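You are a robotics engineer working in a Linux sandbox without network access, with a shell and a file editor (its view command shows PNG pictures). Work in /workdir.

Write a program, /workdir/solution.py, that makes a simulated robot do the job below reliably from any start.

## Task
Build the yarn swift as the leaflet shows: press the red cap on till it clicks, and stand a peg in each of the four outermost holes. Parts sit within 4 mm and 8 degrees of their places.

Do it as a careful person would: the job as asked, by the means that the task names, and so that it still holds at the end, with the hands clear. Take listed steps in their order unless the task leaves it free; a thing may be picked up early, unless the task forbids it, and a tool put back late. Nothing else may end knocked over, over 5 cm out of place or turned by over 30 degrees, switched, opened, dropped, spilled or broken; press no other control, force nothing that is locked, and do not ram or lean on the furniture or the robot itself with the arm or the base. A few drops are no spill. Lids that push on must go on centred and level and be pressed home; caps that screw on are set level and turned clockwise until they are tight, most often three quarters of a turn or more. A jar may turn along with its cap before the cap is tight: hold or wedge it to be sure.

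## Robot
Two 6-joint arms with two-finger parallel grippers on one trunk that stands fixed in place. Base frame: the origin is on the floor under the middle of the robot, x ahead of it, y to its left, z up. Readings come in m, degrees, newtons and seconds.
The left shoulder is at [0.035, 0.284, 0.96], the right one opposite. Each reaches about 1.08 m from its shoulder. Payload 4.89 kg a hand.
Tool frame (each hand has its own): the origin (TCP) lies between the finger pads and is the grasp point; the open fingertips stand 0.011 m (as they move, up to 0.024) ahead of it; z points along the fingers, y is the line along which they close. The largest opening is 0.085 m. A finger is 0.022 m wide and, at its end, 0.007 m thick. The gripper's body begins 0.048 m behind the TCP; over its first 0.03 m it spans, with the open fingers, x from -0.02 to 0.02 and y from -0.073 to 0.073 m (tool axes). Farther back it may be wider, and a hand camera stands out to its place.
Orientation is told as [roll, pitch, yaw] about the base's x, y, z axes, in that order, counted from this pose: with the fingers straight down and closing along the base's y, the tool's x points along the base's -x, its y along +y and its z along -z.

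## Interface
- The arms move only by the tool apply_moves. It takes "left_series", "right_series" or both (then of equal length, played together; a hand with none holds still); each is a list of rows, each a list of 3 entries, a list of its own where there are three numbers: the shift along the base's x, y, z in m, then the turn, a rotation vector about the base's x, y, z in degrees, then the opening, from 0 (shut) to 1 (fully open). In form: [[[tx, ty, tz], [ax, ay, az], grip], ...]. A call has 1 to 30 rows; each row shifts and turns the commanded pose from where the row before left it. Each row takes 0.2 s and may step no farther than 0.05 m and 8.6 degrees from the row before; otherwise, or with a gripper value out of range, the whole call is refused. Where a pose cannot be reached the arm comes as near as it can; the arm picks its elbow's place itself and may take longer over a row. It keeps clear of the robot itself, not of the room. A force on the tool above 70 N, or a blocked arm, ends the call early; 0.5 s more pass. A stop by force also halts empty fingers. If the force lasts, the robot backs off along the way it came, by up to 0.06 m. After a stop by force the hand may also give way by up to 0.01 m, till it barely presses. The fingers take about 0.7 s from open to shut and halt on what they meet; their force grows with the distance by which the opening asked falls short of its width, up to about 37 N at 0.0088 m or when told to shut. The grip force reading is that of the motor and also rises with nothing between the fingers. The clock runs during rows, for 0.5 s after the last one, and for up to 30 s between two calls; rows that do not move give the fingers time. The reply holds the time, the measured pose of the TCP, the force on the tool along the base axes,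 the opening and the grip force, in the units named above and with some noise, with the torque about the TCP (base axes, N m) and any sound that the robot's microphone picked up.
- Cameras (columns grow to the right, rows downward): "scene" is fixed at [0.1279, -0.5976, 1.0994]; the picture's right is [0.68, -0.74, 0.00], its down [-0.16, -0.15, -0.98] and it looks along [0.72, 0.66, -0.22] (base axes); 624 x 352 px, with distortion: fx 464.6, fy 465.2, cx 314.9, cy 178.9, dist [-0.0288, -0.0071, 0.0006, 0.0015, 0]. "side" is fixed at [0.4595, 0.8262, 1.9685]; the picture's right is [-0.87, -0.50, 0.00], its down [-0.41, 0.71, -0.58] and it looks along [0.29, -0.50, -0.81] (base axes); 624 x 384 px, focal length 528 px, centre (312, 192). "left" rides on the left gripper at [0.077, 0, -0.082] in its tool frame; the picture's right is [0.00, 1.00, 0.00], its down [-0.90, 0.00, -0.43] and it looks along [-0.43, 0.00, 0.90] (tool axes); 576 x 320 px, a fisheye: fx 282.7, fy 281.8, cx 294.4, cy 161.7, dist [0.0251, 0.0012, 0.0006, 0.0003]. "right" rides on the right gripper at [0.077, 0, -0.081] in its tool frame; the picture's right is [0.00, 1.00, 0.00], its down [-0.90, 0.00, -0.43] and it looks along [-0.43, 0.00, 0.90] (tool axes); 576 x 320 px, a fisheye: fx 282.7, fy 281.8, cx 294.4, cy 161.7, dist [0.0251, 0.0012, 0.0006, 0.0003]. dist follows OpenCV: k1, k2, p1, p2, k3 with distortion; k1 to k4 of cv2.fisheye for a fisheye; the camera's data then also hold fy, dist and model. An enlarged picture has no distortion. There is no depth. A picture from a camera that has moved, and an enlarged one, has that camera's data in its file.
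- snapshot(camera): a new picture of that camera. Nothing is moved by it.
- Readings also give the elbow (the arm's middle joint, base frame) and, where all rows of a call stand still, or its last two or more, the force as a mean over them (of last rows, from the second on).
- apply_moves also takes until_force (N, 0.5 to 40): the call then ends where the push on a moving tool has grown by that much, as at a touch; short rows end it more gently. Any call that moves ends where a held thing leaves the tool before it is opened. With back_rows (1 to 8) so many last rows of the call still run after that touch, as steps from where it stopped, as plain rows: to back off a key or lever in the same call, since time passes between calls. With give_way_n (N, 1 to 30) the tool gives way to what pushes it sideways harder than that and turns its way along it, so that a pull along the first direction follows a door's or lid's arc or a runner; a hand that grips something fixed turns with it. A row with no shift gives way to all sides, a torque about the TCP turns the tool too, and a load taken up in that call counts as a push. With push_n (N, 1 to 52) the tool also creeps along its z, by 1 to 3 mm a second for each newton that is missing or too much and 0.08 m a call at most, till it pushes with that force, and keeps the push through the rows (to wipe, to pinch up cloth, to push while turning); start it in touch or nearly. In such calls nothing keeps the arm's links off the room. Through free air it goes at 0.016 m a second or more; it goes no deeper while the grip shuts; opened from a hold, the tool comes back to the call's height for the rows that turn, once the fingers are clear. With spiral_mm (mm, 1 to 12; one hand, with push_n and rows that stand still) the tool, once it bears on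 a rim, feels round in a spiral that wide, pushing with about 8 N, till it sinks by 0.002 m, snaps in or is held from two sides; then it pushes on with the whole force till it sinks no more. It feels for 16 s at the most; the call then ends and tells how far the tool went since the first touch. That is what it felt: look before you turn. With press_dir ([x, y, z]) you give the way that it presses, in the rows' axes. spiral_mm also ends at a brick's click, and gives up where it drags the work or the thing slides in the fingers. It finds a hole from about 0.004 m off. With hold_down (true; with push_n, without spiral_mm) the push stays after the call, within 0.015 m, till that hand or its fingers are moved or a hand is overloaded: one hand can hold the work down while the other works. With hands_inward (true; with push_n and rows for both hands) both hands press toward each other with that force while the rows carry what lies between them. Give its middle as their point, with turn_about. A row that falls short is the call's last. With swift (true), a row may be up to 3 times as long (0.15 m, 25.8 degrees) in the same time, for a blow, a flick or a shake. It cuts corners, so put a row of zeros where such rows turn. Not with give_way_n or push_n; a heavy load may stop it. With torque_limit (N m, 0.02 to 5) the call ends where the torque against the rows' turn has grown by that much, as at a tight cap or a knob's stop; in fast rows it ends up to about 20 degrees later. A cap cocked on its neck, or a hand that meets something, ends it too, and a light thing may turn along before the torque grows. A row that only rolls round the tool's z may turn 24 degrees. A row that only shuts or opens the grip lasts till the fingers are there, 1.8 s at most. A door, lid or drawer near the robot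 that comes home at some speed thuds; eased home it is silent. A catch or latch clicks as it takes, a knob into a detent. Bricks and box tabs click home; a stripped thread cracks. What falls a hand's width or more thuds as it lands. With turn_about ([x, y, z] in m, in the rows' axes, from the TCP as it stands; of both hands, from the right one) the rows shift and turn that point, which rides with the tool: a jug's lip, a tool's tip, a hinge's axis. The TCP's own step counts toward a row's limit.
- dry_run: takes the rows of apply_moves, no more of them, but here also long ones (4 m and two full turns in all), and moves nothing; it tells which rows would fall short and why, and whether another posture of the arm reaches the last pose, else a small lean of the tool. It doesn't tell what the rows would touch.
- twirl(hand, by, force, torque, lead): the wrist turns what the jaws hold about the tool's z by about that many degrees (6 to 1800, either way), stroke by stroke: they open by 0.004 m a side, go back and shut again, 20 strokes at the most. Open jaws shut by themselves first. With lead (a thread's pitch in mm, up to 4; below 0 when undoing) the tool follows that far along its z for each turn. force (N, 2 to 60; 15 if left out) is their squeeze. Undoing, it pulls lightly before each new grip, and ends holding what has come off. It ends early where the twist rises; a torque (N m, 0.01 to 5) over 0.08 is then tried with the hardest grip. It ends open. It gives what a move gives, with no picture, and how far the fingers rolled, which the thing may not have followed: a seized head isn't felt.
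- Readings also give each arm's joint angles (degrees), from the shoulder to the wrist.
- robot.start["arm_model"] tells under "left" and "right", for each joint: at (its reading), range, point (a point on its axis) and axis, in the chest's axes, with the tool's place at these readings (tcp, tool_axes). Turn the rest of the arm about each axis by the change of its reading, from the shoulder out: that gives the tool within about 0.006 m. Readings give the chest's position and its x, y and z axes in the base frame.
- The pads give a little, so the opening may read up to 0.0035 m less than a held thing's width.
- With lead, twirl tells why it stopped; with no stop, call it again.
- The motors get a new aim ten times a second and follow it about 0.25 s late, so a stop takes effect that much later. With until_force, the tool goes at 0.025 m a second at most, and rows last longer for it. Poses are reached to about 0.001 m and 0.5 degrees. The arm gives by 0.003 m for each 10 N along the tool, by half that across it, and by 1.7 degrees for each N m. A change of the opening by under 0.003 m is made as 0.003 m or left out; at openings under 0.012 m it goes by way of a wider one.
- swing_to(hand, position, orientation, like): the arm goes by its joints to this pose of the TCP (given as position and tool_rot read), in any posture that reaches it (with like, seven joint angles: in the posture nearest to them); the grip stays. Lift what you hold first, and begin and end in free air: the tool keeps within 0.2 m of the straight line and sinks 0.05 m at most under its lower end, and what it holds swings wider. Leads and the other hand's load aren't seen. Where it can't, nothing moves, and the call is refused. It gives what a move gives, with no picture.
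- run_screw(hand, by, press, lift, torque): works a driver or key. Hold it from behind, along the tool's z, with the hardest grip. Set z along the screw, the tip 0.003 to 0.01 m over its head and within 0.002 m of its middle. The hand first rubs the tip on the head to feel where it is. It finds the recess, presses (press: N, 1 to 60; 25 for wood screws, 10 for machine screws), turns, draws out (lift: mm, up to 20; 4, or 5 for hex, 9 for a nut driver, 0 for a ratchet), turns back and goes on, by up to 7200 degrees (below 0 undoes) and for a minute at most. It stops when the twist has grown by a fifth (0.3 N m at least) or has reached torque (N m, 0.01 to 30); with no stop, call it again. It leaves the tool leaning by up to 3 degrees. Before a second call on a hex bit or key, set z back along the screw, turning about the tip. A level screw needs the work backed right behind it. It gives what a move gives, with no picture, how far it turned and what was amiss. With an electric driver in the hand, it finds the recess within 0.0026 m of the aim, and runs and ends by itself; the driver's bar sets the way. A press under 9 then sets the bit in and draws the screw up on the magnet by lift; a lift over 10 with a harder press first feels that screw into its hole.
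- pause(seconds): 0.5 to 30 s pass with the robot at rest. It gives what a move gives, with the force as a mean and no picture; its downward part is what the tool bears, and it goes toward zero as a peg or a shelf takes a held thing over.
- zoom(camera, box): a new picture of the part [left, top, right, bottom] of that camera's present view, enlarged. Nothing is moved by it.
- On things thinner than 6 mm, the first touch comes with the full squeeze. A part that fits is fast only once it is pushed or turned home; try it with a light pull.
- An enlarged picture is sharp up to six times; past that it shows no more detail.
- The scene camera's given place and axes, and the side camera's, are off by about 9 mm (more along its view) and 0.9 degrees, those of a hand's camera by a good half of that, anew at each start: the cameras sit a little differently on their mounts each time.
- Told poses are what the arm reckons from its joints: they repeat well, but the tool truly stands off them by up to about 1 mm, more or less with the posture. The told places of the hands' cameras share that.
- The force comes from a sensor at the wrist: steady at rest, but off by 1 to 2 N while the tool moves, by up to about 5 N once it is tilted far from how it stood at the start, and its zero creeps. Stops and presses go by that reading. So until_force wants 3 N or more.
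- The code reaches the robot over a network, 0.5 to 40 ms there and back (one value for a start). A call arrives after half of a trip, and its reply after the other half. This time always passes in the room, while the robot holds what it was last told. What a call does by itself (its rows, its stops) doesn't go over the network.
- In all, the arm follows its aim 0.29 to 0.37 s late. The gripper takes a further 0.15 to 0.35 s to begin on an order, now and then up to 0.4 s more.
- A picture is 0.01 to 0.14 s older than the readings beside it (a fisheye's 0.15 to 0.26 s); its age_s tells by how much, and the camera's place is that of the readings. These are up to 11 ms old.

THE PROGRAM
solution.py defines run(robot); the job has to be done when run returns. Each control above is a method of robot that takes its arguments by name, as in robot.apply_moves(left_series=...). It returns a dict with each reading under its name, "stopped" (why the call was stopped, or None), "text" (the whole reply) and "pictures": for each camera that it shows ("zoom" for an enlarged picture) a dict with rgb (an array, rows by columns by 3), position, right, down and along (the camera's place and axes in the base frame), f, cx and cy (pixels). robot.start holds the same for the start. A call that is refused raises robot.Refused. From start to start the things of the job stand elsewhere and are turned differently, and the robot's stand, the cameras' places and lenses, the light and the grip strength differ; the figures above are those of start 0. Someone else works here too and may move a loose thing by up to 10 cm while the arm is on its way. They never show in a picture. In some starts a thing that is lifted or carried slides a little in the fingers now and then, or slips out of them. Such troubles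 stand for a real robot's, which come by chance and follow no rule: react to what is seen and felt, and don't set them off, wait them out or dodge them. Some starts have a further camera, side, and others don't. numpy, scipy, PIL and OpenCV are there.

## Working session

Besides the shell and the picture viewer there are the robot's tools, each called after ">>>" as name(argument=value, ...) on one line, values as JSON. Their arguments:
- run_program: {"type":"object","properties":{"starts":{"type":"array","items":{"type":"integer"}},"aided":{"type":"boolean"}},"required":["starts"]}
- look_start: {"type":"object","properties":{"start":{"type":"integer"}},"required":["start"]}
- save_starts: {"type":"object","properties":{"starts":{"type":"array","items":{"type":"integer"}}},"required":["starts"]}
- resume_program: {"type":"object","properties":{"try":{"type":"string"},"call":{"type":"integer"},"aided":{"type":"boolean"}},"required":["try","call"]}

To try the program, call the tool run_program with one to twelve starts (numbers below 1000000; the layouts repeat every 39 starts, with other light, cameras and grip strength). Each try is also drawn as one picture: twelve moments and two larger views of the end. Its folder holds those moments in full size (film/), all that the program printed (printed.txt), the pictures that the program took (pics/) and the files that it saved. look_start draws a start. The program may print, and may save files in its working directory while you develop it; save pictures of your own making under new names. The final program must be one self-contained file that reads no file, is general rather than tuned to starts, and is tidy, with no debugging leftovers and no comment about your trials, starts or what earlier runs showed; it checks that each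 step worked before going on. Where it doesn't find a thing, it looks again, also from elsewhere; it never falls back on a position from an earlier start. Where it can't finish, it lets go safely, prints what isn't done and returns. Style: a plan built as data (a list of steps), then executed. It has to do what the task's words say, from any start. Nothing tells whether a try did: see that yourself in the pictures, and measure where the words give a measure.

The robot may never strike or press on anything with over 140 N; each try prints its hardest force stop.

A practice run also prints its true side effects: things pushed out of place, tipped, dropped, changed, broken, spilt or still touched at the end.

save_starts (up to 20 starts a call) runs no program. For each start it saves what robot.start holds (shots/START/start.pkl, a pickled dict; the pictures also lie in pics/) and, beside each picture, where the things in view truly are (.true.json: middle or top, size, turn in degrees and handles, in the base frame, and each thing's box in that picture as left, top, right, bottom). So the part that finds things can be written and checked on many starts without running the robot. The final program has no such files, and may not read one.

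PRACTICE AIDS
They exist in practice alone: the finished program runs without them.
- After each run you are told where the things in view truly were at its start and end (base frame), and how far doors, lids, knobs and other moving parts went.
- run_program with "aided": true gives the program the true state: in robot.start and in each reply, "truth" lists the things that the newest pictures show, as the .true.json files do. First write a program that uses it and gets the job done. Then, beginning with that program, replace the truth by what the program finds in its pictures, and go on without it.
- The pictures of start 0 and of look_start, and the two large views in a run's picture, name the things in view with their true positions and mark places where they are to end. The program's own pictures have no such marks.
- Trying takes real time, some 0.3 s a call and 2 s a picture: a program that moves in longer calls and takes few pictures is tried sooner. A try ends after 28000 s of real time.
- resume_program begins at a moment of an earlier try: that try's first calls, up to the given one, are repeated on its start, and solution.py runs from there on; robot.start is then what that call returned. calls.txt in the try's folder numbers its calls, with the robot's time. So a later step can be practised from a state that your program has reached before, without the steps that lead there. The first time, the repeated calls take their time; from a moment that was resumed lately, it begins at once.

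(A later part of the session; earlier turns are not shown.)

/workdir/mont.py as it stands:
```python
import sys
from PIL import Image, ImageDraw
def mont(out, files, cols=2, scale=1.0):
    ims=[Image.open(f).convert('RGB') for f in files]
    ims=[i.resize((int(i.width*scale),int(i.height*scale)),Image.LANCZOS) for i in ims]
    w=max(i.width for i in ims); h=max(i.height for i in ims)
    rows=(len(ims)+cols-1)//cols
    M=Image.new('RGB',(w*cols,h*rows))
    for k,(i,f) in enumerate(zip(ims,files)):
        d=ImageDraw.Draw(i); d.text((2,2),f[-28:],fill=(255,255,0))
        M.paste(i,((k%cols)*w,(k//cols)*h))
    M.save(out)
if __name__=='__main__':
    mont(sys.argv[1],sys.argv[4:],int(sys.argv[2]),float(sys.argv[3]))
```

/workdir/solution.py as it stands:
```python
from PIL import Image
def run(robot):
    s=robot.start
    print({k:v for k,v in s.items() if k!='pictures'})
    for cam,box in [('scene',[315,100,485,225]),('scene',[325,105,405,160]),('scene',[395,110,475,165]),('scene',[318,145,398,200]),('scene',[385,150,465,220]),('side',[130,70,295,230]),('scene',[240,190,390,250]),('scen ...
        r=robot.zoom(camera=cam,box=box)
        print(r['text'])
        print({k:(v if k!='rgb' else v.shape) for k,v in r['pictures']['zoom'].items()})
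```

```bash
cd /workdir; cat > kin.py <<'E'
import numpy as np, pickle
from scipy.spatial.transform import Rotation as Rot
R0=np.diag([-1.,1,-1])
def rv(v): return Rot.from_rotvec(v).as_matrix()
def tool_R(yaw,lean):
    return Rot.from_euler('z',yaw,degrees=True).as_matrix()@Rot.from_euler('y',-lean,degrees=True).as_matrix()@R0
class Arm:
    def __init__(s,m,chest):
        k=[0,1,3,4,5,6]
        s.at=np.radians(np.array(m['at'])[k]); s.rng=np.radians(np.array(m['range'])[k])
        s.pt=np.array(m['point'])[k]+chest; s.ax=np.array(m['axis'])[k]; s.ax/=np.linalg.norm(s.ax,axis=1)[:,None]
        s.tcp=np.array(m['tcp'])+chest; s.R=np.array(m['tool_axes']).T
    def fk(s,q):
        R=np.eye(3); t=np.zeros(3); P=[];A=[]
        for p,a,d in zip(s.pt,s.ax,q-s.at):
            P.append(R@p+t);A.append(R@a)
            Q=rv(a*d); t=t+R@(p-Q@p); R=R@Q
        return R@s.tcp+t,R@s.R,np.array(P),np.array(A)
    def ik(s,p,R,q=None):
        q=s.at.copy() if q is None else q.copy()
        for i in range(100):
            t,Q,P,A=s.fk(q)
            e=np.r_[p-t,0.3*Rot.from_matrix(R@Q.T).as_rotvec()]
            if np.linalg.norm(e)<1e-4: return q
            J=np.r_[np.cross(A,t-P).T,0.3*A.T]
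            dq=np.linalg.solve(J.T@J+1e-4*np.eye(6),J.T@e)
            q=np.clip(q+dq*min(1,0.3/np.abs(dq).max()),s.rng[:,0],s.rng[:,1])
        return None
if __name__=='__main__':
    st=pickle.load(open('shots/0/start.pkl','rb'))
    A={h:Arm(st['arm_model'][h],np.array(st['chest position'])) for h in('left','right')}
    print(np.array(st['arm_model']['right']['tool_axes']))
    def el(h,p,yaw,lean):
        q=A[h].ik(np.array(p),tool_R(yaw,lean))
        return '  --' if q is None else '%4.0f'%np.degrees(q[2])
    leans=[0,10,15,20,25,30,40,50]
    print(leans)
    for sp in [(0.835,0.045),(0.835,-0.055),(0.835,0.095),(0.885,0.095),(0.885,0.045),(0.885,-0.005),(0.885,-0.055)]:
        print(sp)
        for h,yaw,off,z in [('left',45,0.04,0.88),('left',-45,0.04,0.88),('right',45,0.04,0.88),('right',25,0,0.89),('left',-25,0,0.89)]:
            p=[sp[0]-off*np.cos(np.radians(yaw)),sp[1]-off*np.sin(np.radians(yaw)),z]
            print('  ',h,yaw,*[el(h,p,yaw,l) for l in leans])
        for h,s in [('right',-1),('right',1),('left',1)]:
            p=[sp[0]+0.106,sp[1]+s*0.106,0.91]
            print('   farhole',h,s,*[el(h,p,25 if h=='right' else -15,l) for l in leans])
        p=[sp[0]-0.106,sp[1]+0.106,0.91]
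        print('   nearleft right',*[el('right',p,30,l) for l in leans])
E
python3 kin.py
```

```text
[[-1.0e+00 -4.0e-04 -1.4e-03]
 [-4.0e-04  1.0e+00 -2.0e-04]
 [ 1.4e-03 -2.0e-04 -1.0e+00]]
[0, 10, 15, 20, 25, 30, 40, 50]
(0.835, 0.045)
   left 45   45   49   51   53   55   56   58   60
   left -45   53   65   70   75   79   83   89   92
   right 45   38   54   60   65   70   74   80   85
   right 25   13   40   48   54   60   65   72   76
   left -25   39   55   61   66   71   75   82   86
   farhole right -1   --   --   25   36   44   50   59   65
   farhole right 1   --   --   --   --   --   --   12   28
   farhole left 1   --   30   40   48   54   59   67   72
   nearleft right   28   47   54   60   65   70   77   81
(0.835, -0.055)
   left 45   18   25   27   29   31   32   35   36
   left -45   36   52   58   64   69   73   79   84
   right 45   55   66   71   76   80   83   89   93
   right 25   41   56   62   68   72   76   83   87
   left -25   --   38   46   53   58   63   70   75
   farhole right -1   --   31   41   48   55   60   68   73
   farhole right 1   --   --   --   --   19   30   43   51
   farhole left 1   --   --   22   34   42   48   57   63
   nearleft right   53   65   71   76   80   84   90   94
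(0.835, 0.095)
   left 45   52   57   59   61   63   64   66   68
   left -45   59   70   75   79   83   86   92   96
   right 45   25   45   52   58   63   68   75   79
   right 25   --   27   37   45   52   57   65   70
   left -25   47   61   66   72   76   80   86   90
   farhole right -1   --   --   --   25   35   43   53   59
   farhole right 1   --   --   --   --   --   --   --   --
   farhole left 1   --   37   45   52   58   63   71   76
   nearleft right   --   34   43   50   56   61   68   73
(0.885, 0.095)
   left 45   35   42   45   48   50   52   55   57
   left -45   44   57   63   68   72   76   82   86
   right 45   --   26   36   44   51   56   64   69
   right 25   --   --    7   26   36   43   53   58
   left -25   26   46   53   59   65   69   76   81
   farhole right -1   --   --   --   --   --   19   36   45
   farhole right 1   --   --   --   --   --   --   --   --
   farhole left 1   --   --   21   33   42   48   58   64
   nearleft right   --   --   25   36   43   50   58   64
(0.885, 0.045)
   left 45   24   32   35   38   40   42   45   47
   left -45   37   52   58   63   68   72   79   83
   right 45    8   38   46   53   58   63   70   75
   right 25   --   14   30   39   46   52   61   66
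   left -25    9   39   47   54   59   64   71   76
   farhole right -1   --   --   --   --   20   31   44   51
   farhole right 1   --   --   --   --   --   --   --   --
   farhole left 1   --   --    7   27   36   44   54   60
   nearleft right   --   31   41   48   54   60   67   72
(0.885, -0.005)
   left 45   --   14   19   23   26   29   32   35
   left -45   26   45   52   58   63   67   74   79
   right 45   28   47   53   59   64   68   75   79
   right 25   --   31   41   48   54   59   67   72
   left -25   --   28   39   46   53   58   66   71
   farhole right -1   --   --   --   18   30   39   50   56
   farhole right 1   --   --   --   --   --   --   --   17
   farhole left 1   --   --   --   15   29   37   49   55
   nearleft right   23   44   52   58   63   68   75   80
(0.885, -0.055)
   left 45   --   --   --   --   --   --   --   11
   left -45   --   36   44   51   57   62   69   74
   right 45   38   53   59   64   69   73   79   83
   right 25   14   41   49   55   61   65   72   77
   left -25   --    6   27   37   44   50   59   64
   farhole right -1   --   --   11   28   37   44   54   60
   farhole right 1   --   --   --   --   --   --   21   33
   farhole left 1   --   --   --   --   16   28   42   49
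   nearleft right   38   54   60   66   71   75   82   86
```

```bash
cd /workdir; cat > explib.py <<'E'
import numpy as np, pickle, time
from scipy.spatial.transform import Rotation as Rot
R0=np.diag([-1.,1,-1])
def tool_R(yaw,lean):
    return Rot.from_euler('z',yaw,degrees=True).as_matrix()@Rot.from_euler('y',-lean,degrees=True).as_matrix()@R0
class X:
    def __init__(s,robot):
        s.r=robot; s.last=robot.start; s.grip={'left':1,'right':1}; s.ang={'left':(0,0),'right':(0,0)}; s.log=[]
    def pose(s,h):
        return np.array(s.last[h+'_position']),Rot.from_euler('xyz',s.last[h+'_tool_rot'],degrees=True).as_matrix()@R0
    def go(s,h,p,yaw=None,lean=None,grip=None,step=0.045,still=0,**kw):
        p0,Ra=s.pose(h); y0,l0=s.ang[h]
        yaw=y0 if yaw is None else yaw; lean=l0 if lean is None else lean
        if grip is not None: s.grip[h]=grip
        n=int(max(1,np.ceil(np.linalg.norm(p-p0)/step),np.ceil(np.hypot(yaw-y0,lean-l0)/7.5)))
        rows=[]
        for i in range(1,n+1):
            Rb=tool_R(y0+(yaw-y0)*i/n,l0+(lean-l0)*i/n)
            rows.append([((np.array(p)-p0)/n).tolist(),Rot.from_matrix(Rb@Ra.T).as_rotvec(degrees=True).tolist(),s.grip[h]]); Ra=Rb
        rows+=[[[0,0,0],[0,0,0],s.grip[h]]]*still
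        s.ang[h]=(yaw,lean)
        for i in range(0,len(rows),30):
            t=time.time()
            s.last=s.r.apply_moves(**{h+'_series':rows[i:i+30]},**kw)
        q,Q=s.pose(h)
        print(h,'go',np.round(p,4),yaw,lean,'err mm',np.round((q-p)*1e3,1),'deg',np.round(Rot.from_matrix(Q@tool_R(yaw,lean).T).as_rotvec(degrees=True),2),s.last['stopped'],list(s.last['pictures']),'t',s.last['time'],'F',s.last[h+'_contact_force'],'w',s.last[h+'_grip_width'],s.last[h+'_joint angles'],round(time.time()-t,1))
        return s.last
    def pic(s,cam,box=None,tag=''):
        r=s.r.snapshot(camera=cam) if box is None else s.r.zoom(camera=cam,box=[int(b) for b in box])
        p=r['pictures'][cam if box is None else 'zoom']
        s.log.append(dict(p,cam=cam,tag=tag,box=box,state={k:v for k,v in s.last.items() if k not in('pictures',)}))
        print('pic',len(s.log)-1,cam,box,{k:(v if k!='rgb' else v.shape) for k,v in p.items()},r['text'][:100],[k for k in r])
        return p
    def save(s): pickle.dump(s.log,open('log.pkl','wb'))
E
cat explib.py - > solution.py <<'E'
def run(robot):
    x=X(robot)
    r=x.go('left',np.array([0.70,0.33,1.0]),0,0,grip=0)
    print(r['text'])
    x.pic('left')
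    x.pic('left',[198,108,390,215])
    x.pic('left',[0,0,192,107])
    x.pic('left',[0,0,576,320])
    x.go('left',np.array([0.76,0.41,0.87]),0,0,grip=1)
    x.pic('left'); x.pic('left',[246,190,342,243])
    x.go('left',np.array([0.76,0.41,0.87]),0,0)
    x.go('left',np.array([0.7605,0.41,0.87]),0,0)
    x.go('left',np.array([0.7605,0.41,0.87]),0,0,still=3)
    x.go('right',np.array([0.78,-0.25,1.0]),165,25,grip=0)
    x.pic('right')
    x.go('right',np.array([0.70,-0.158,0.85]),175,25,grip=1)
    x.pic('right'); x.pic('right',[246,170,342,223]);x.pic('scene',[200,100,500,300]);x.pic('side',[300,60,500,200])
    x.go('right',np.array([0.80,-0.1,1.0]),180,25)
    x.go('right',np.array([0.86,0.07,0.91]),190,30)
    x.pic('right'); x.pic('right',[200,110,392,217]);x.pic('scene',[200,50,450,250])
    x.save()
E
```

```text
(no output)
```

>>> run_program(starts=[0])

```text
start 0: the program ran to its end; ended at 16 s after 23 calls; force stops 0; side effects: none; picture: runs/004_start0/film.png
truly, at the start (base frame, m): cross foot middle [0.875, 0.335, 0.763], turned 0.0 degrees; swift hub middle [0.932, -0.288, 0.764], turned 162.0 degrees; brass collar middle [0.711, -0.158, 0.757], turned -136.0 degrees; swift arm middle [0.9, 0.413, 0.768], turned 0.0 degrees; swift arm middle [0.9, 0.477, 0.768], turned 0.0 degrees; yarn peg middle [0.875, -0.13, 0.803], turned -90.0 degrees; yarn peg middle [0.875, -0.18, 0.803], turned -90.0 degrees; yarn peg middle [0.875, -0.23, 0.803], turned -90.0 degrees; yarn peg middle [0.875, -0.28, 0.803], turned -90.0 degrees; spindle cap middle [0.909, -0.067, 0.76], turned 50.0 degrees
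truly, at the end (base frame, m): cross foot middle [0.875, 0.335, 0.763], turned 0.0 degrees; swift hub middle [0.932, -0.288, 0.764], turned 162.0 degrees; brass collar middle [0.711, -0.158, 0.757], turned -136.0 degrees; swift arm middle [0.9, 0.413, 0.768], turned 0.0 degrees; swift arm middle [0.9, 0.477, 0.768], turned 0.0 degrees; yarn peg middle [0.875, -0.13, 0.803], turned -90.0 degrees; yarn peg middle [0.875, -0.18, 0.803], turned -90.0 degrees; yarn peg middle [0.875, -0.23, 0.803], turned -90.0 degrees; yarn peg middle [0.875, -0.28, 0.803], turned -90.0 degrees; spindle cap middle [0.909, -0.067, 0.76], turned 50.0 degrees; spindle foot middle [0.885, 0.095, 0.802], turned -45.0 degrees; yarn swift project board middle [0.89, 0.095, 0.753], turned -90.0 degrees
xt', '5.86 times; it has an f, cx and cy of its own', 'pictures']
pic 9 scene [200, 100, 500, 300] {'position': array([ 0.1279, -0.5976,  1.0994]), 'right': array([ 0.6776, -0.7355,  0.    ]), 'down': array([-0.1587, -0.1462, -0.9764]), 'along': array([ 0.7181,  0.6616, -0.2158]), 'f': 810.2, 'cx': 250.5, 'cy': 138.1, 'age_s': 0.033, 'rgb': (350, 624, 3)} 1.74 times; it has an f, cx and cy of its own ['stopped', 'text', '1.74 times; it has an f, cx and cy of its own', 'pictures']
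pic 10 side [300, 60, 500, 200] {'position': array([0.4595, 0.8262, 1.9685]), 'right': array([-0.8662, -0.4997,  0.    ]), 'down': array([-0.407 ,  0.7056, -0.58  ]), 'along': array([ 0.2898, -0.5024, -0.8146]), 'f': 1446.9, 'cx': 70.6, 'cy': 362.1, 'age_s': 0.048, 'rgb': (384, 624, 3)} 2.74 times; it has an f, cx and cy of its own ['stopped', 'text', '2.74 times; it has an f, cx and cy of its own', 'pictures']
right go [ 0.8 -0.1  1. ] 180 25 err mm [-22.1 -12.8 -33.2] deg [ 0.27 -0.5  -1.13] None [] t 15.3 F [-0.1, -2.4, 0.4] w 0.0852 [11.6, 69.0, 0.0, 4.0, 49.0, 84.5, -168.5] 1.5
right go [0.86 0.07 0.91] 190 30 err mm [ -82.1 -181.5   55.7] deg [  0.69  -5.37 -11.13] None [] t 16.2 F [0.1, -2.2, 0.1] w 0.0852 [11.6, 69.7, 0.0, 2.7, 48.3, 84.4, -168.5] 0.8
pic 11 right None {'position': array([ 0.882 , -0.1142,  1.0075]), 'right': array([-0.0209, -0.9998, -0.0038]), 'down': array([-0.6408,  0.0105,  0.7676]), 'along': array([-0.7673,  0.0185, -0.641 ]), 'f': 282.7, 'cx': 294.4, 'cy': 161.7, 'fy': 281.8, 'dist': array([0.0251, 0.0012, 0.0006, 0.0003]), 'model': 'fisheye', 'age_s': 0.223, 'rgb': (320, 576, 3)} taken ['stopped', 'text', 'taken', 'pictures']
pic 12 right [200, 110, 392, 217] {'position': array([ 0.882 , -0.1142,  1.0075]), 'right': array([-0.0209, -0.9998, -0.0038]), 'down': array([-0.6408,  0.0105,  0.7676]), 'along': array([-0.7673,  0.0185, -0.641 ]), 'f': 807.8, 'cx': 282.8, 'cy': 282.2, 'age_s': 0.223, 'rgb': (576, 576, 3)} 2.86 times; it has an f, cx and cy of its own ['stopped', 'text', '2.86 times; it has an f, cx and cy of its own', 'pictures']
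pic 13 scene [200, 50, 450, 250] {'position': array([ 0.1279, -0.5976,  1.0994]), 'right': array([ 0.6776, -0.7355,  0.    ]), 'down': array([-0.1587, -0.1462, -0.9764]), 'along': array([ 0.7181,  0.6616, -0.2158]), 'f': 810.9, 'cx': 294.5, 'cy': 225.8, 'age_s': 0.033, 'rgb': (350, 624, 3)} 1.75 times; it has an f, cx and cy of its own ['stopped', 'text', '1.75 times; it has an f, cx and cy of its own', 'pictures']
```

```bash
cd /workdir; cut -c1-420 runs/004_start0/printed.txt | grep -v "^pic 1[0-3]"; ls runs/004_start0 runs/004_start0/pics | grep -v json; python3 mont.py tmp/a.png 4 0.8 $(ls runs/004_start0/pics/*.png | grep -v 000_)
```

```text
left go [0.7  0.33 1.  ] 0 0 err mm [ 0.1  0.2 -0.3] deg [ 0.1  0.1 -0.1] None [] t 1.9 F [-0.1, 0.1, 0.2] w 0.0 [-3.9, 21.7, 0.0, 85.0, 106.6, 90.1, -4.0] 1.8
time: 1.9
left_position: [0.7001, 0.3302, 0.9997]
left_tool_rot: [0.1, 0.1, -0.1]
left_contact_force: [-0.1, 0.1, 0.2]
left_wrist_torque: [-0.03, -0.04, 0.01]
left_grip_width: 0.0
left_grip_force: 28.4
left_joint angles: [-3.9, 21.7, 0.0, 85.0, 106.6, 90.1, -4.0]
left_elbow: [0.2168, 0.4242, 1.3549]
right_position: [0.5892, -0.1816, 1.0909]
right_tool_rot: [0.0, -0.1, 0.0]
right_contact_force: [0.1, 0.3, 0.0]
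right_wrist_torque: [-0.05, 0.02, -0.01]
right_grip_width: 0.0852
right_grip_force: 0.0
right_joint angles: [10.9, 10.2, 0.0, 86.5, 96.8, 90.0, 10.9]
right_elbow: [0.1319, -0.399, 1.3782]
left joints allow a turn about the tool's z of: [170.0, -180.0]
chest position: [0.0001, 0.0001, 0.96]
chest axes: [[1.0, 0.0, 0.0], [0.0, 1.0, 0.0], [0.0, 0.0, 1.0]]
pic 0 left None {'position': array([0.6236, 0.3304, 1.0817]), 'right': array([ 2.4e-03,  1.0e+00, -2.0e-04]), 'down': array([ 0.9035, -0.002 ,  0.4286]), 'along': array([ 0.4286, -0.0012, -0.9035]), 'f': 282.7, 'cx': 294.4, 'cy': 161.7, 'fy': 281.8, 'dist': array([0.0251, 0.0012, 0.0006, 0.0003]), 'model': 'fisheye', 'age_s': 0.229, 'rgb': (320, 576, 3)} taken ['stopped', 'text', 'taken', 'pictures']
pic 1 left [198, 108, 390, 215] {'position': array([0.6237, 0.3305, 1.0816]), 'right': array([ 2.3e-03,  1.0e+00, -1.0e-04]), 'down': array([ 0.9034, -0.002 ,  0.4287]), 'along': array([ 0.4287, -0.0011, -0.9034]), 'f': 808.3, 'cx': 289.1, 'cy': 288.5, 'age_s': 0.249, 'rgb': (576, 576, 3)} 2.86 times; it has an f, cx and cy of its own ['stopped', 'text', '2.86 times; it has an f, cx and cy of its own', 'pictures']
pic 2 left [0, 0, 192, 107] {'position': array([0.6237, 0.3305, 1.0815]), 'right': array([ 0.0023,  1.    , -0.    ]), 'down': array([ 0.9034, -0.0021,  0.4288]), 'along': array([ 0.4288, -0.001 , -0.9034]), 'f': 296.9, 'cx': 636.6, 'cy': 636.6, 'age_s': 0.235, 'rgb': (576, 576, 3)} 1.05 times; it has an f, cx and cy of its own ['stopped', 'text', '1.05 times; it has an f, cx and cy of its own', 'pictures']
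pic 3 left [0, 0, 576, 320] {'position': array([0.6237, 0.3305, 1.0815]), 'right': array([2.3e-03, 1.0e+00, 1.0e-04]), 'down': array([ 0.9033, -0.0021,  0.429 ]), 'along': array([ 4.290e-01, -9.000e-04, -9.033e-01]), 'f': 134.3, 'cx': 287.8, 'cy': 287.8, 'age_s': 0.255, 'rgb': (576, 576, 3)} 0.48 times; it has an f, cx and cy of its own ['stopped', 'text', '0.48 times; it has an f, cx and cy of its own', 'pictures']
left go [0.76 0.41 0.87] 0 0 err mm [-0.8 -0.6  0.2] deg [ 0.   0.  -0.1] None [] t 3.4 F [-0.1, 0.2, 0.3] w 0.0852 [-10.2, 35.4, 0.0, 84.4, 119.7, 90.0, -10.3] 1.1
pic 4 left None {'position': array([0.6829, 0.4103, 0.9519]), 'right': array([ 0.0022,  1.    , -0.002 ]), 'down': array([ 0.9028, -0.001 ,  0.4301]), 'along': array([ 0.4301, -0.0028, -0.9028]), 'f': 282.7, 'cx': 294.4, 'cy': 161.7, 'fy': 281.8, 'dist': array([0.0251, 0.0012, 0.0006, 0.0003]), 'model': 'fisheye', 'age_s': 0.233, 'rgb': (320, 576, 3)} taken ['stopped', 'text', 'taken', 'pictures']
pic 5 left [246, 190, 342, 243] {'position': array([0.6829, 0.4104, 0.9518]), 'right': array([ 0.0021,  1.    , -0.002 ]), 'down': array([ 0.9028, -0.001 ,  0.4301]), 'along': array([ 0.4301, -0.0027, -0.9028]), 'f': 1638.2, 'cx': 290.4, 'cy': -39.4, 'age_s': 0.243, 'rgb': (576, 576, 3)} 5.79 times; it has an f, cx and cy of its own ['stopped', 'text', '5.79 times; it has an f, cx and cy of its own', 'pictures']
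left go [0.76 0.41 0.87] 0 0 err mm [0.  0.  0.3] deg [-0.  -0.1 -0.1] None [] t 4.3 F [0.0, 0.3, 0.4] w 0.0852 [-10.2, 35.4, 0.0, 84.3, 119.8, 90.0, -10.3] 0.6
left go [0.7605 0.41   0.87  ] 0 0 err mm [-0.5  0.   0.3] deg [ 0.  -0.1  0.4] None [] t 5.2 F [0.2, 0.6, 0.5] w 0.0852 [-10.2, 35.4, 0.0, 84.3, 119.8, 90.0, -9.8] 0.6
left go [0.7605 0.41   0.87  ] 0 0 err mm [ 1.  -0.1 -0.6] deg [-0.  -0.1 -0.1] None [] t 6.7 F [-0.4, 0.3, 0.6] w 0.0852 [-10.2, 35.7, 0.0, 84.0, 119.8, 90.0, -10.3] 1.5
right go [ 0.78 -0.25  1.  ] 165 25 err mm [-0.2  0.  -1.4] deg [0.11 0.07 0.06] None [] t 11.9 F [0.0, -1.5, 0.9] w 0.0 [0.6, 53.0, 0.0, 30.7, 59.5, 83.3, -165.8] 4.0
pic 6 right None {'position': array([ 0.8807, -0.2774,  1.0399]), 'right': array([-2.598e-01, -9.656e-01, -7.000e-04]), 'down': array([-0.6136,  0.1644,  0.7723]), 'along': array([-0.7457,  0.201 , -0.6352]), 'f': 282.7, 'cx': 294.4, 'cy': 161.7, 'fy': 281.8, 'dist': array([0.0251, 0.0012, 0.0006, 0.0003]), 'model': 'fisheye', 'age_s': 0.212, 'rgb': (320, 576, 3)} taken ['stopped', 'text', 'taken', 'pictures']
right go [ 0.7   -0.158  0.85 ] 175 25 err mm [-0.3 -0.6  0.6] deg [-0.08  0.11 -0.06] None [] t 13.6 F [0.2, -2.3, 0.7] w 0.0852 [9.0, 47.6, 0.0, 62.6, 85.8, 84.2, -167.2] 1.2
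pic 7 right None {'position': array([ 0.8042, -0.1681,  0.8915]), 'right': array([-0.0881, -0.9961,  0.0034]), 'down': array([-0.6324,  0.0585,  0.7724]), 'along': array([-0.7696,  0.0659, -0.6352]), 'f': 282.7, 'cx': 294.4, 'cy': 161.7, 'fy': 281.8, 'dist': array([0.0251, 0.0012, 0.0006, 0.0003]), 'model': 'fisheye', 'age_s': 0.223, 'rgb': (320, 576, 3)} taken ['stopped', 'text', 'taken', 'pictures']
pic 8 right [246, 170, 342, 223] {'position': array([ 0.8042, -0.1681,  0.8915]), 'right': array([-0.0881, -0.9961,  0.0034]), 'down': array([-0.6324,  0.0585,  0.7724]), 'along': array([-0.7696,  0.0659, -0.6352]), 'f': 1657.1, 'cx': 290.0, 'cy': 78.6, 'age_s': 0.233, 'rgb': (576, 576, 3)} 5.86 times; it has an f, cx and cy of its own ['stopped', 'text', '5.86 times; it has an f, cx and cy of its own', 'pictures']
pic 9 scene [200, 100, 500, 300] {'position': array([ 0.1279, -0.5976,  1.0994]), 'right': array([ 0.6776, -0.7355,  0.    ]), 'down': array([-0.1587, -0.1462, -0.9764]), 'along': array([ 0.7181,  0.6616, -0.2158]), 'f': 810.2, 'cx': 250.5, 'cy': 138.1, 'age_s': 0.033, 'rgb': (350, 624, 3)} 1.74 times; it has an f, cx and cy of its own ['stopped', 'text', '1.74 times; it has an f, cx and cy of its own', 'pictures']
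right go [ 0.8 -0.1  1. ] 180 25 err mm [-22.1 -12.8 -33.2] deg [ 0.27 -0.5  -1.13] None [] t 15.3 F [-0.1, -2.4, 0.4] w 0.0852 [11.6, 69.0, 0.0, 4.0, 49.0, 84.5, -168.5] 1.5
right go [0.86 0.07 0.91] 190 30 err mm [ -82.1 -181.5   55.7] deg [  0.69  -5.37 -11.13] None [] t 16.2 F [0.1, -2.2, 0.1] w 0.0852 [11.6, 69.7, 0.0, 2.7, 48.3, 84.4, -168.5] 0.8
runs/004_start0:
calls.txt
film
film.png
log.pkl
pics
printed.txt
solution.py

runs/004_start0/pics:
000_left.png
000_right.png
000_scene.png
000_side.png
002_left.png
003_zoom.png
004_zoom.png
005_zoom.png
007_left.png
008_zoom.png
015_right.png
017_right.png
018_zoom.png
019_zoom.png
020_zoom.png
023_right.png
024_zoom.png
025_zoom.png
```

View /workdir/tmp/a.png

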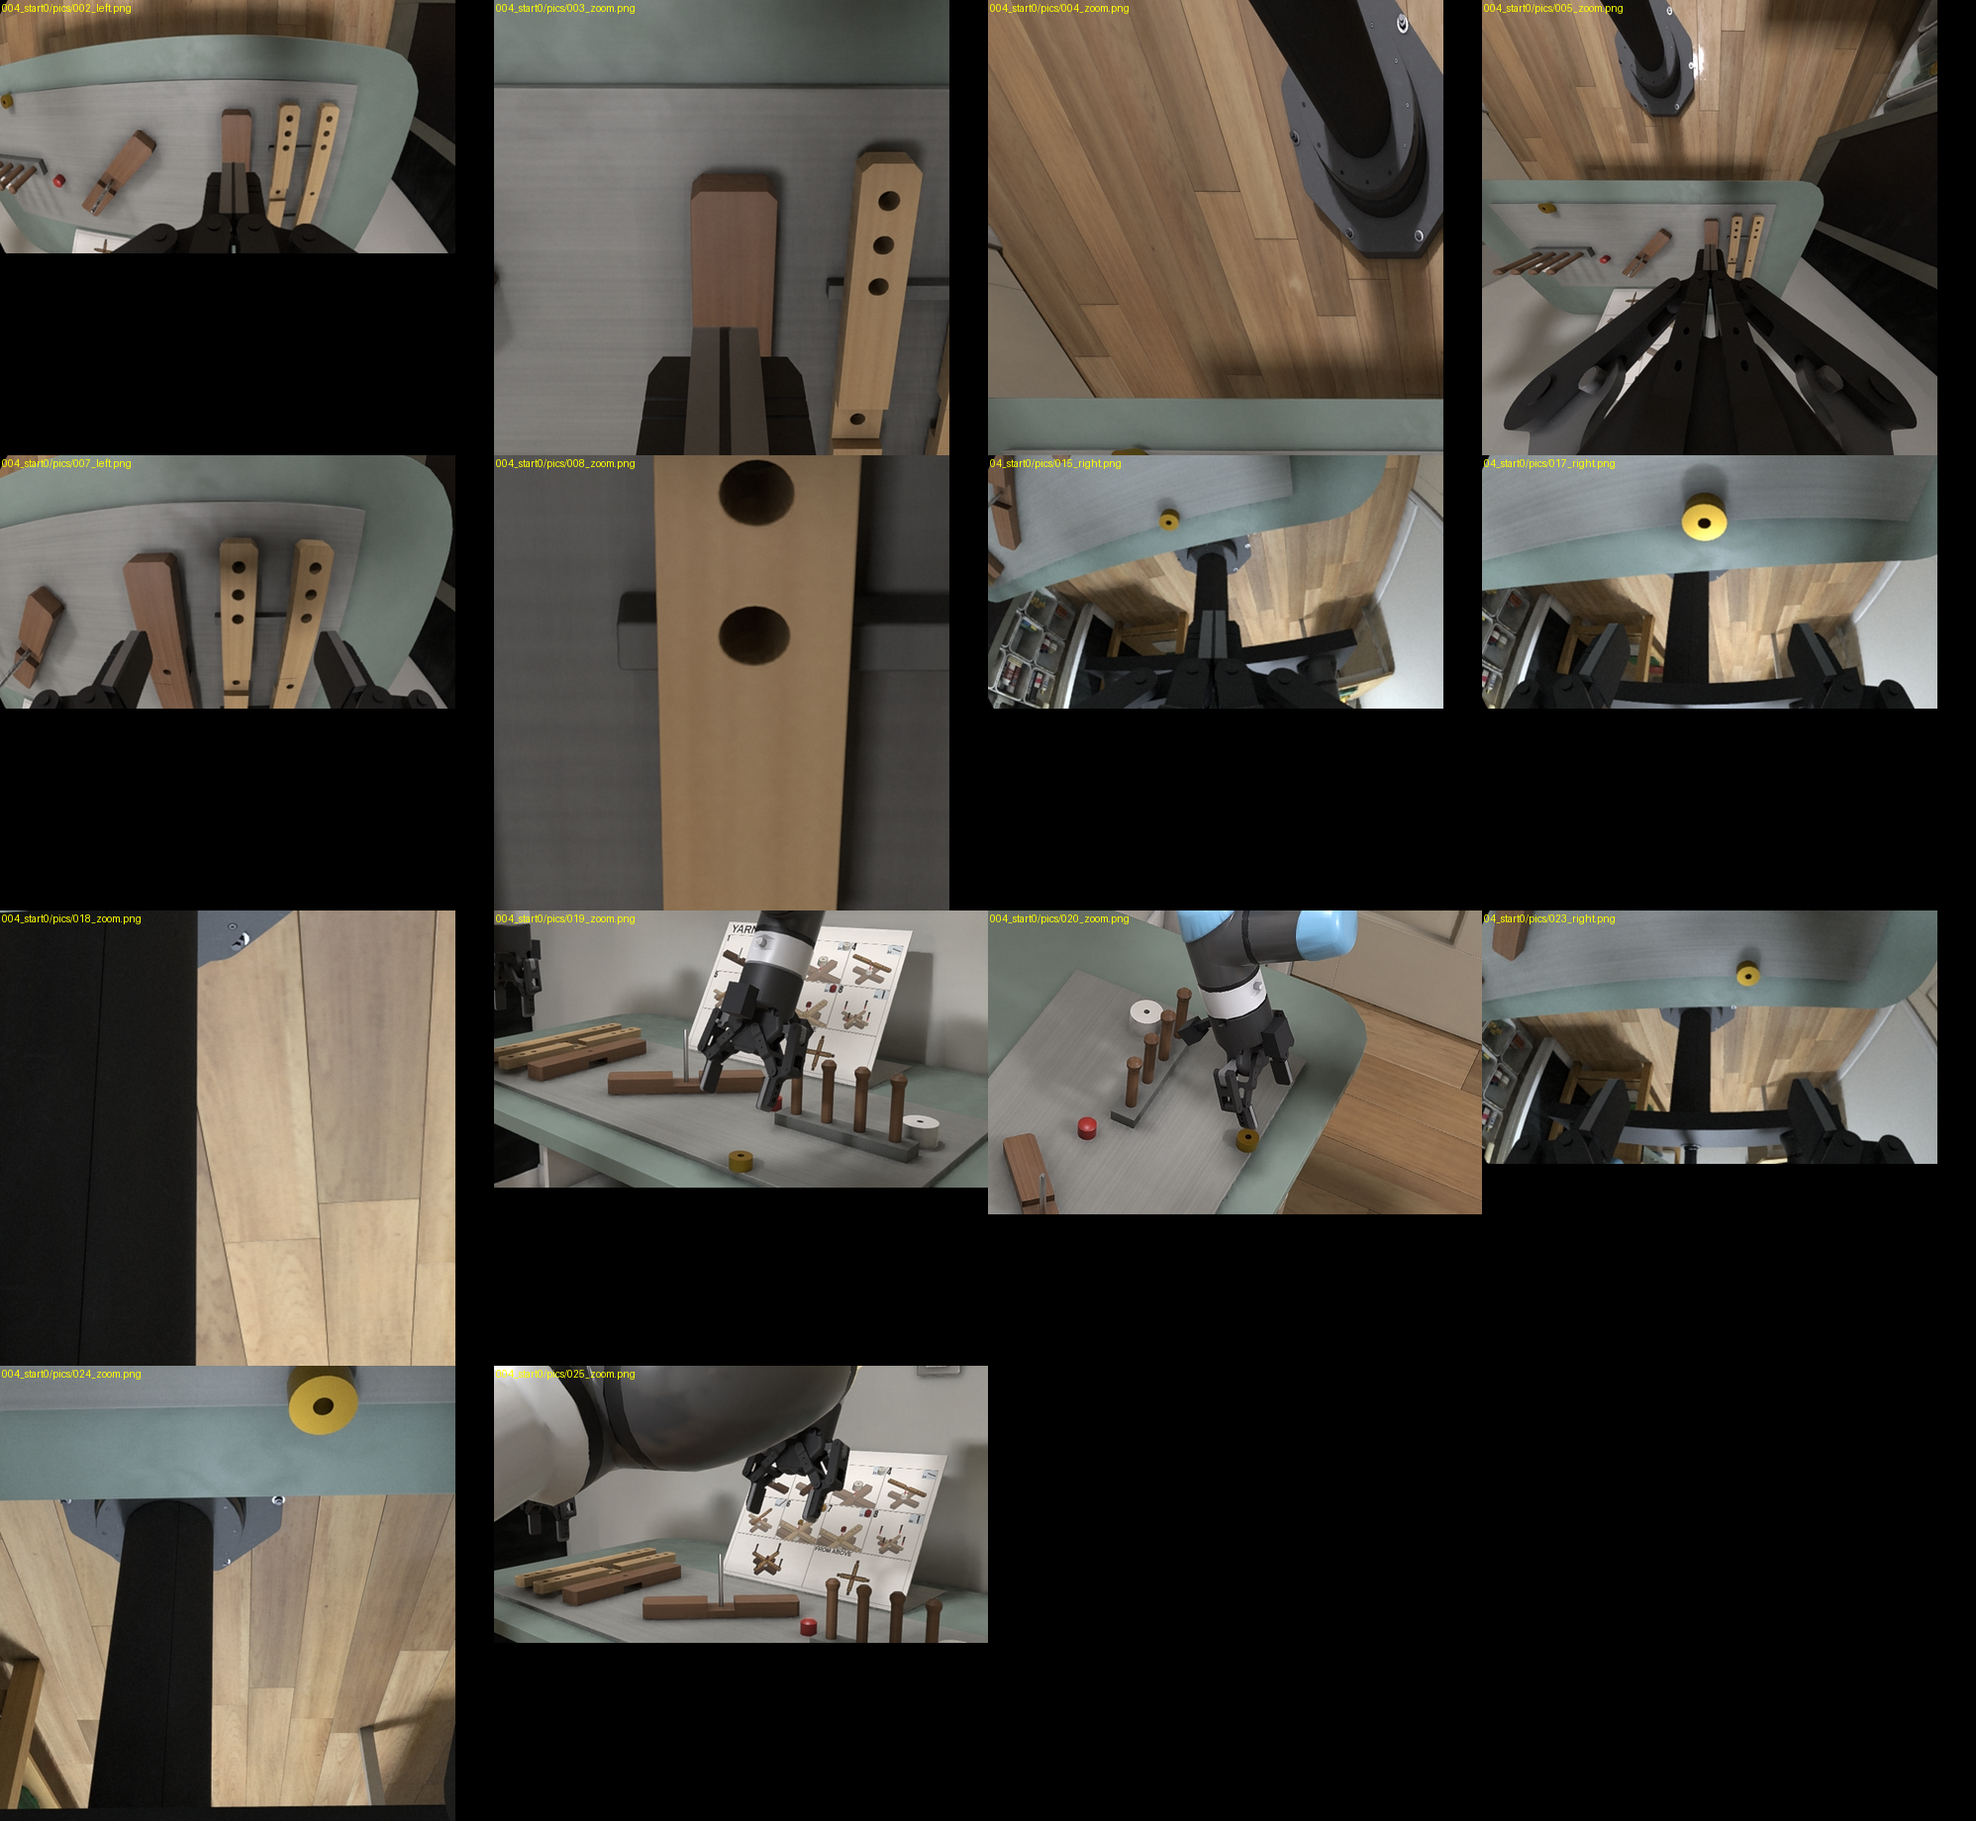

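```bash
cd /workdir; cat >> explib.py <<'E'
def fish(p,P):
    d=np.array(P)-p['position']; x,y,z=d@p['right'],d@p['down'],d@p['along']
    r=np.hypot(x,y); th=np.arctan2(r,z); k=p['dist']
    td=th*(1+k[0]*th**2+k[1]*th**4+k[2]*th**6+k[3]*th**8)
    return np.array([p['cx']+p['f']*td*x/r,p['cy']+p['fy']*td*y/r])
def look(x,h,P,half,tag=''):
    p,R=x.pose(h); c=dict(x.r.start['pictures'][h]); R_s=Rot.from_euler('xyz',x.r.start[h+'_tool_rot'],degrees=True).as_matrix()@R0
    Q=R@R_s.T
    c['position']=p+Q@(c['position']-np.array(x.r.start[h+'_position']))
    for k in('right','down','along'): c[k]=Q@c[k]
    u=fish(c,P)
    try: return x.pic(h,[u[0]-half,u[1]-half,u[0]+half,u[1]+half],tag)
    except Exception as e: print('REF',u,half,e)
E
sed -i 's/        print(.pic.,len.*/        print("pic",len(s.log)-1,cam,box,p["f"],p["cx"],p["cy"],tag)/' explib.py
cat explib.py - > solution.py <<'E'
def run(robot):
    x=X(robot); A=np.array
    # arms / cross foot
    x.go('left',A([0.80,0.413,0.87]),0,0,still=3)
    look(x,'left',[0.78,0.413,0.777],70,'armend'); look(x,'left',[0.78,0.335,0.777],70,'footend')
    x.go('left',A([0.90,0.413,0.86]),0,0,still=3)
    look(x,'left',[0.90,0.413,0.777],50,'armmid'); look(x,'left',[0.875,0.335,0.777],60,'footmid'); look(x,'left',[0.9,0.477,0.777],60,'arm2mid')
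    x.go('left',A([0.86,0.2,0.93]),-20,20)
    x.go('left',A([0.85,0.095,0.89]),0,20,still=3)
    look(x,'left',[0.885,0.095,0.85],45,'sptip');look(x,'left',[0.885,0.095,0.77],80,'spfoot');
    x.pic('left')
    # small moves
    p=A([0.85,0.095,0.89])
    def rel(d,n=1,still=0,**k):
        a=A(x.last['left_position'])
        x.last=robot.apply_moves(left_series=[[(A(d)/n/1e3).tolist(),[0,0,0],1]]*n+[[[0,0,0],[0,0,0],1]]*still,**k)
        print('rel',d,n,still,np.round((A(x.last['left_position'])-a)*1e3,1),np.round((A(x.last['left_position'])-p)*1e3,1),x.last['left_tool_rot'],x.last['left_joint angles'],x.last['left_contact_force'],x.last['time'])
    rel([0,0,0]);rel([0,0,0],still=5)
    for i in range(4): rel([0.3,0,0])
    for i in range(4): rel([0,0.3,0])
    for i in range(3): rel([-0.5,-0.5,0],still=2)
    for i in range(3): rel([1,0,0],still=2)
    for i in range(2): rel([0,-2,0],still=2)
    rel([0,0,10],2);rel([0,0,0]);rel([0,0,-10],2);rel([0,0,0]);rel([0,0,10],2,2);rel([0,0,-10],5,2);rel([0,0,10],2,2);rel([0,0,-10],5,until_force=3)
    for i in range(5): rel([0,0,-2],2,until_force=3)
    x.go('left',A([0.72,0.25,0.95]),0,0)
    # collar, hub, cap
    x.go('right',A([0.72,-0.158,0.95]),0,0)
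    x.go('right',A([0.70,-0.158,0.81]),0,15,still=3)
    look(x,'right',[0.711,-0.158,0.757],50,'collar')
    x.go('right',A([0.80,-0.158,0.9]),0,20,still=3)
    x.go('right',A([0.85,-0.13,0.89]),0,25,still=3)
    look(x,'right',[0.875,-0.13,0.81],90,'peg');look(x,'right',[0.875,-0.13,0.845],45,'peghead');look(x,'right',[0.909,-0.067,0.76],45,'cap');look(x,'right',[0.932,-0.288,0.764],45,'hub')
    x.go('right',A([0.875,-0.13,0.88]),0,25,grip=0.5,still=3)
    x.go('right',A([0.875,-0.13,0.832]),0,25,step=0.01,until_force=5)
    x.go('right',A([0.875,-0.13,0.832]),0,25,grip=0,still=4); print(x.last['text'])
    x.pic('right')
    x.go('right',A([0.875,-0.13,0.90]),0,25,step=0.01,still=3); print(x.last['text'])
    x.pic('right'); look(x,'right',[0.875,-0.13,0.86],100,'heldpeg'); look(x,'right',[0.875,-0.13,0.83],45,'heldtip');look(x,'right',[0.875,-0.13,0.767],45,'rackhole')
    x.pic('scene',[340,140,440,240]);x.pic('scene',[300,40,460,200])
    x.go('right',A([0.875,-0.13,0.832]),0,25,step=0.005,until_force=4); print(x.last['text'])
    x.go('right',x.pose('right')[0],0,25,grip=0.5,still=3)
    x.go('right',A([0.875,-0.13,0.93]),0,25,step=0.02)
    x.go('right',A([0.875,-0.13,0.93]),170,-25,grip=1,still=3)
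    x.pic('right'); look(x,'right',[0.909,-0.067,0.76],45,'cap');look(x,'right',[0.932,-0.288,0.764],45,'hub'); look(x,'right',[0.875,-0.18,0.85],45,'peg')
    x.pic('scene',[300,20,500,220])
    x.save()
E
```

```text
(no output)
```

>>> run_program(starts=[0])

```text
start 0: the program ran to its end; ended at 75 s after 73 calls; force stops 0; side effects: none; picture: runs/005_start0/film.png
truly, at the start (base frame, m): cross foot middle [0.875, 0.335, 0.763], turned 0.0 degrees; swift hub middle [0.932, -0.288, 0.764], turned 162.0 degrees; brass collar middle [0.711, -0.158, 0.757], turned -136.0 degrees; swift arm middle [0.9, 0.413, 0.768], turned 0.0 degrees; swift arm middle [0.9, 0.477, 0.768], turned 0.0 degrees; yarn peg middle [0.875, -0.13, 0.803], turned -90.0 degrees; yarn peg middle [0.875, -0.18, 0.803], turned -90.0 degrees; yarn peg middle [0.875, -0.23, 0.803], turned -90.0 degrees; yarn peg middle [0.875, -0.28, 0.803], turned -90.0 degrees; spindle cap middle [0.909, -0.067, 0.76], turned 50.0 degrees
truly, at the end (base frame, m): cross foot middle [0.875, 0.335, 0.763], turned 0.0 degrees; swift hub middle [0.932, -0.288, 0.764], turned 162.0 degrees; brass collar middle [0.711, -0.158, 0.757], turned -136.0 degrees; swift arm middle [0.9, 0.413, 0.768], turned 0.0 degrees; swift arm middle [0.9, 0.477, 0.768], turned 0.0 degrees; yarn peg middle [0.876, -0.129, 0.803], turned -90.0 degrees; yarn peg middle [0.875, -0.18, 0.803], turned -89.0 degrees; yarn peg middle [0.875, -0.23, 0.803], turned -90.0 degrees; yarn peg middle [0.875, -0.28, 0.803], turned -90.0 degrees; spindle cap middle [0.909, -0.067, 0.76], turned 50.0 degrees; spindle foot middle [0.885, 0.095, 0.802], turned -45.0 degrees; yarn swift project board middle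 [0.89, 0.095, 0.753], turned -90.0 degrees; yarn swift leaflet middle [1.199, 0.09, 0.873], turned -89.0 degrees
peg
pic 16 right [np.float64(249.8589232677084), np.float64(80.57040808971702), np.float64(339.8589232677084), np.float64(170.57040808971703)] 1747.0 290.6 524.3 heldtip
pic 17 right [np.float64(249.45607189530818), np.float64(19.82786526090767), np.float64(339.4560718953082), np.float64(109.82786526090767)] 1572.2 290.3 872.9 rackhole
pic 18 scene [340, 140, 440, 240] 1626.5 48.8 136.3 
pic 19 scene [300, 40, 460, 200] 1013.0 169.4 304.1 
right go [ 0.875 -0.13   0.832] 0 25 err mm [-0.1  0.6 -0.7] deg [ 0.   0.3 -0.2] None [] t 65.4 F [0.8, 1.9, -0.3] w 0.0208 [12.2, 52.4, 0.0, 69.9, 146.5, 95.2, 11.2] 3.7
time: 65.4
left_position: [0.7199, 0.25, 0.9497]
left_tool_rot: [0.2, -0.3, -0.1]
left_contact_force: [-0.9, 0.5, 0.4]
left_wrist_torque: [-0.07, -0.13, 0.01]
left_grip_width: 0.0852
left_grip_force: 0.2
left_joint angles: [3.2, 28.4, 0.0, 83.0, 111.6, 90.2, 3.1]
left_elbow: [0.2611, 0.402, 1.334]
right_position: [0.8749, -0.1294, 0.8313]
right_tool_rot: [0.0, -24.7, -0.2]
right_contact_force: [0.8, 1.9, -0.3]
right_wrist_torque: [-0.26, 0.02, -0.12]
right_grip_width: 0.0208
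right_grip_force: 35.6
right_joint angles: [12.2, 52.4, 0.0, 69.9, 146.5, 95.2, 11.2]
right_elbow: [0.3879, -0.3421, 1.2191]
right joints allow a turn about the tool's z of: [160.0, -180.0]
chest position: [-0.0, 0.0001, 0.96]
chest axes: [[1.0, 0.0, 0.0], [0.0, 1.0, 0.0], [0.0, 0.0, 1.0]]
right go [ 0.8749 -0.1294  0.8313] 0 25 err mm [-0.2 -0.1 -0.2] deg [-0.09 -0.2  -0.24] None [] t 66.8 F [0.7, 1.5, -0.2] w 0.0424 [12.2, 52.3, 0.0, 70.4, 147.4, 95.3, 11.2] 1.7
right go [ 0.875 -0.13   0.93 ] 0 25 err mm [ 0.3 -0.6  0.5] deg [-0.09 -0.2   0.26] None [] t 68.5 F [0.4, 1.8, -1.0] w 0.0424 [12.1, 45.6, 0.0, 66.8, 137.1, 95.0, 10.6] 2.3
right go [ 0.875 -0.13   0.93 ] 170 -25 err mm [ 0.4 -0.6  0.6] deg [-0.3  -0.15 -0.03] None [] t 74.6 F [0.9, 1.4, -0.9] w 0.0852 [13.4, 46.6, 0.0, 64.6, 134.5, 100.0, -158.6] 5.2
pic 20 right None 282.7 294.4 161.7 
pic 21 right [np.float64(180.85681965088378), np.float64(128.3812805995476), np.float64(270.8568196508838), np.float64(218.3812805995476)] 1667.8 720.3 215.5 cap
pic 22 right [np.float64(387.53185696954836), np.float64(69.94810055889694), np.float64(477.53185696954836), np.float64(159.94810055889695)] 1322.3 -448.0 555.1 hub
pic 23 right [np.float64(321.8580531224353), np.float64(154.75166068509594), np.float64(411.8580531224353), np.float64(244.75166068509594)] 1627.9 -153.7 53.3 peg
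pic 24 scene [300, 20, 500, 220] 808.8 162.8 278.5
```

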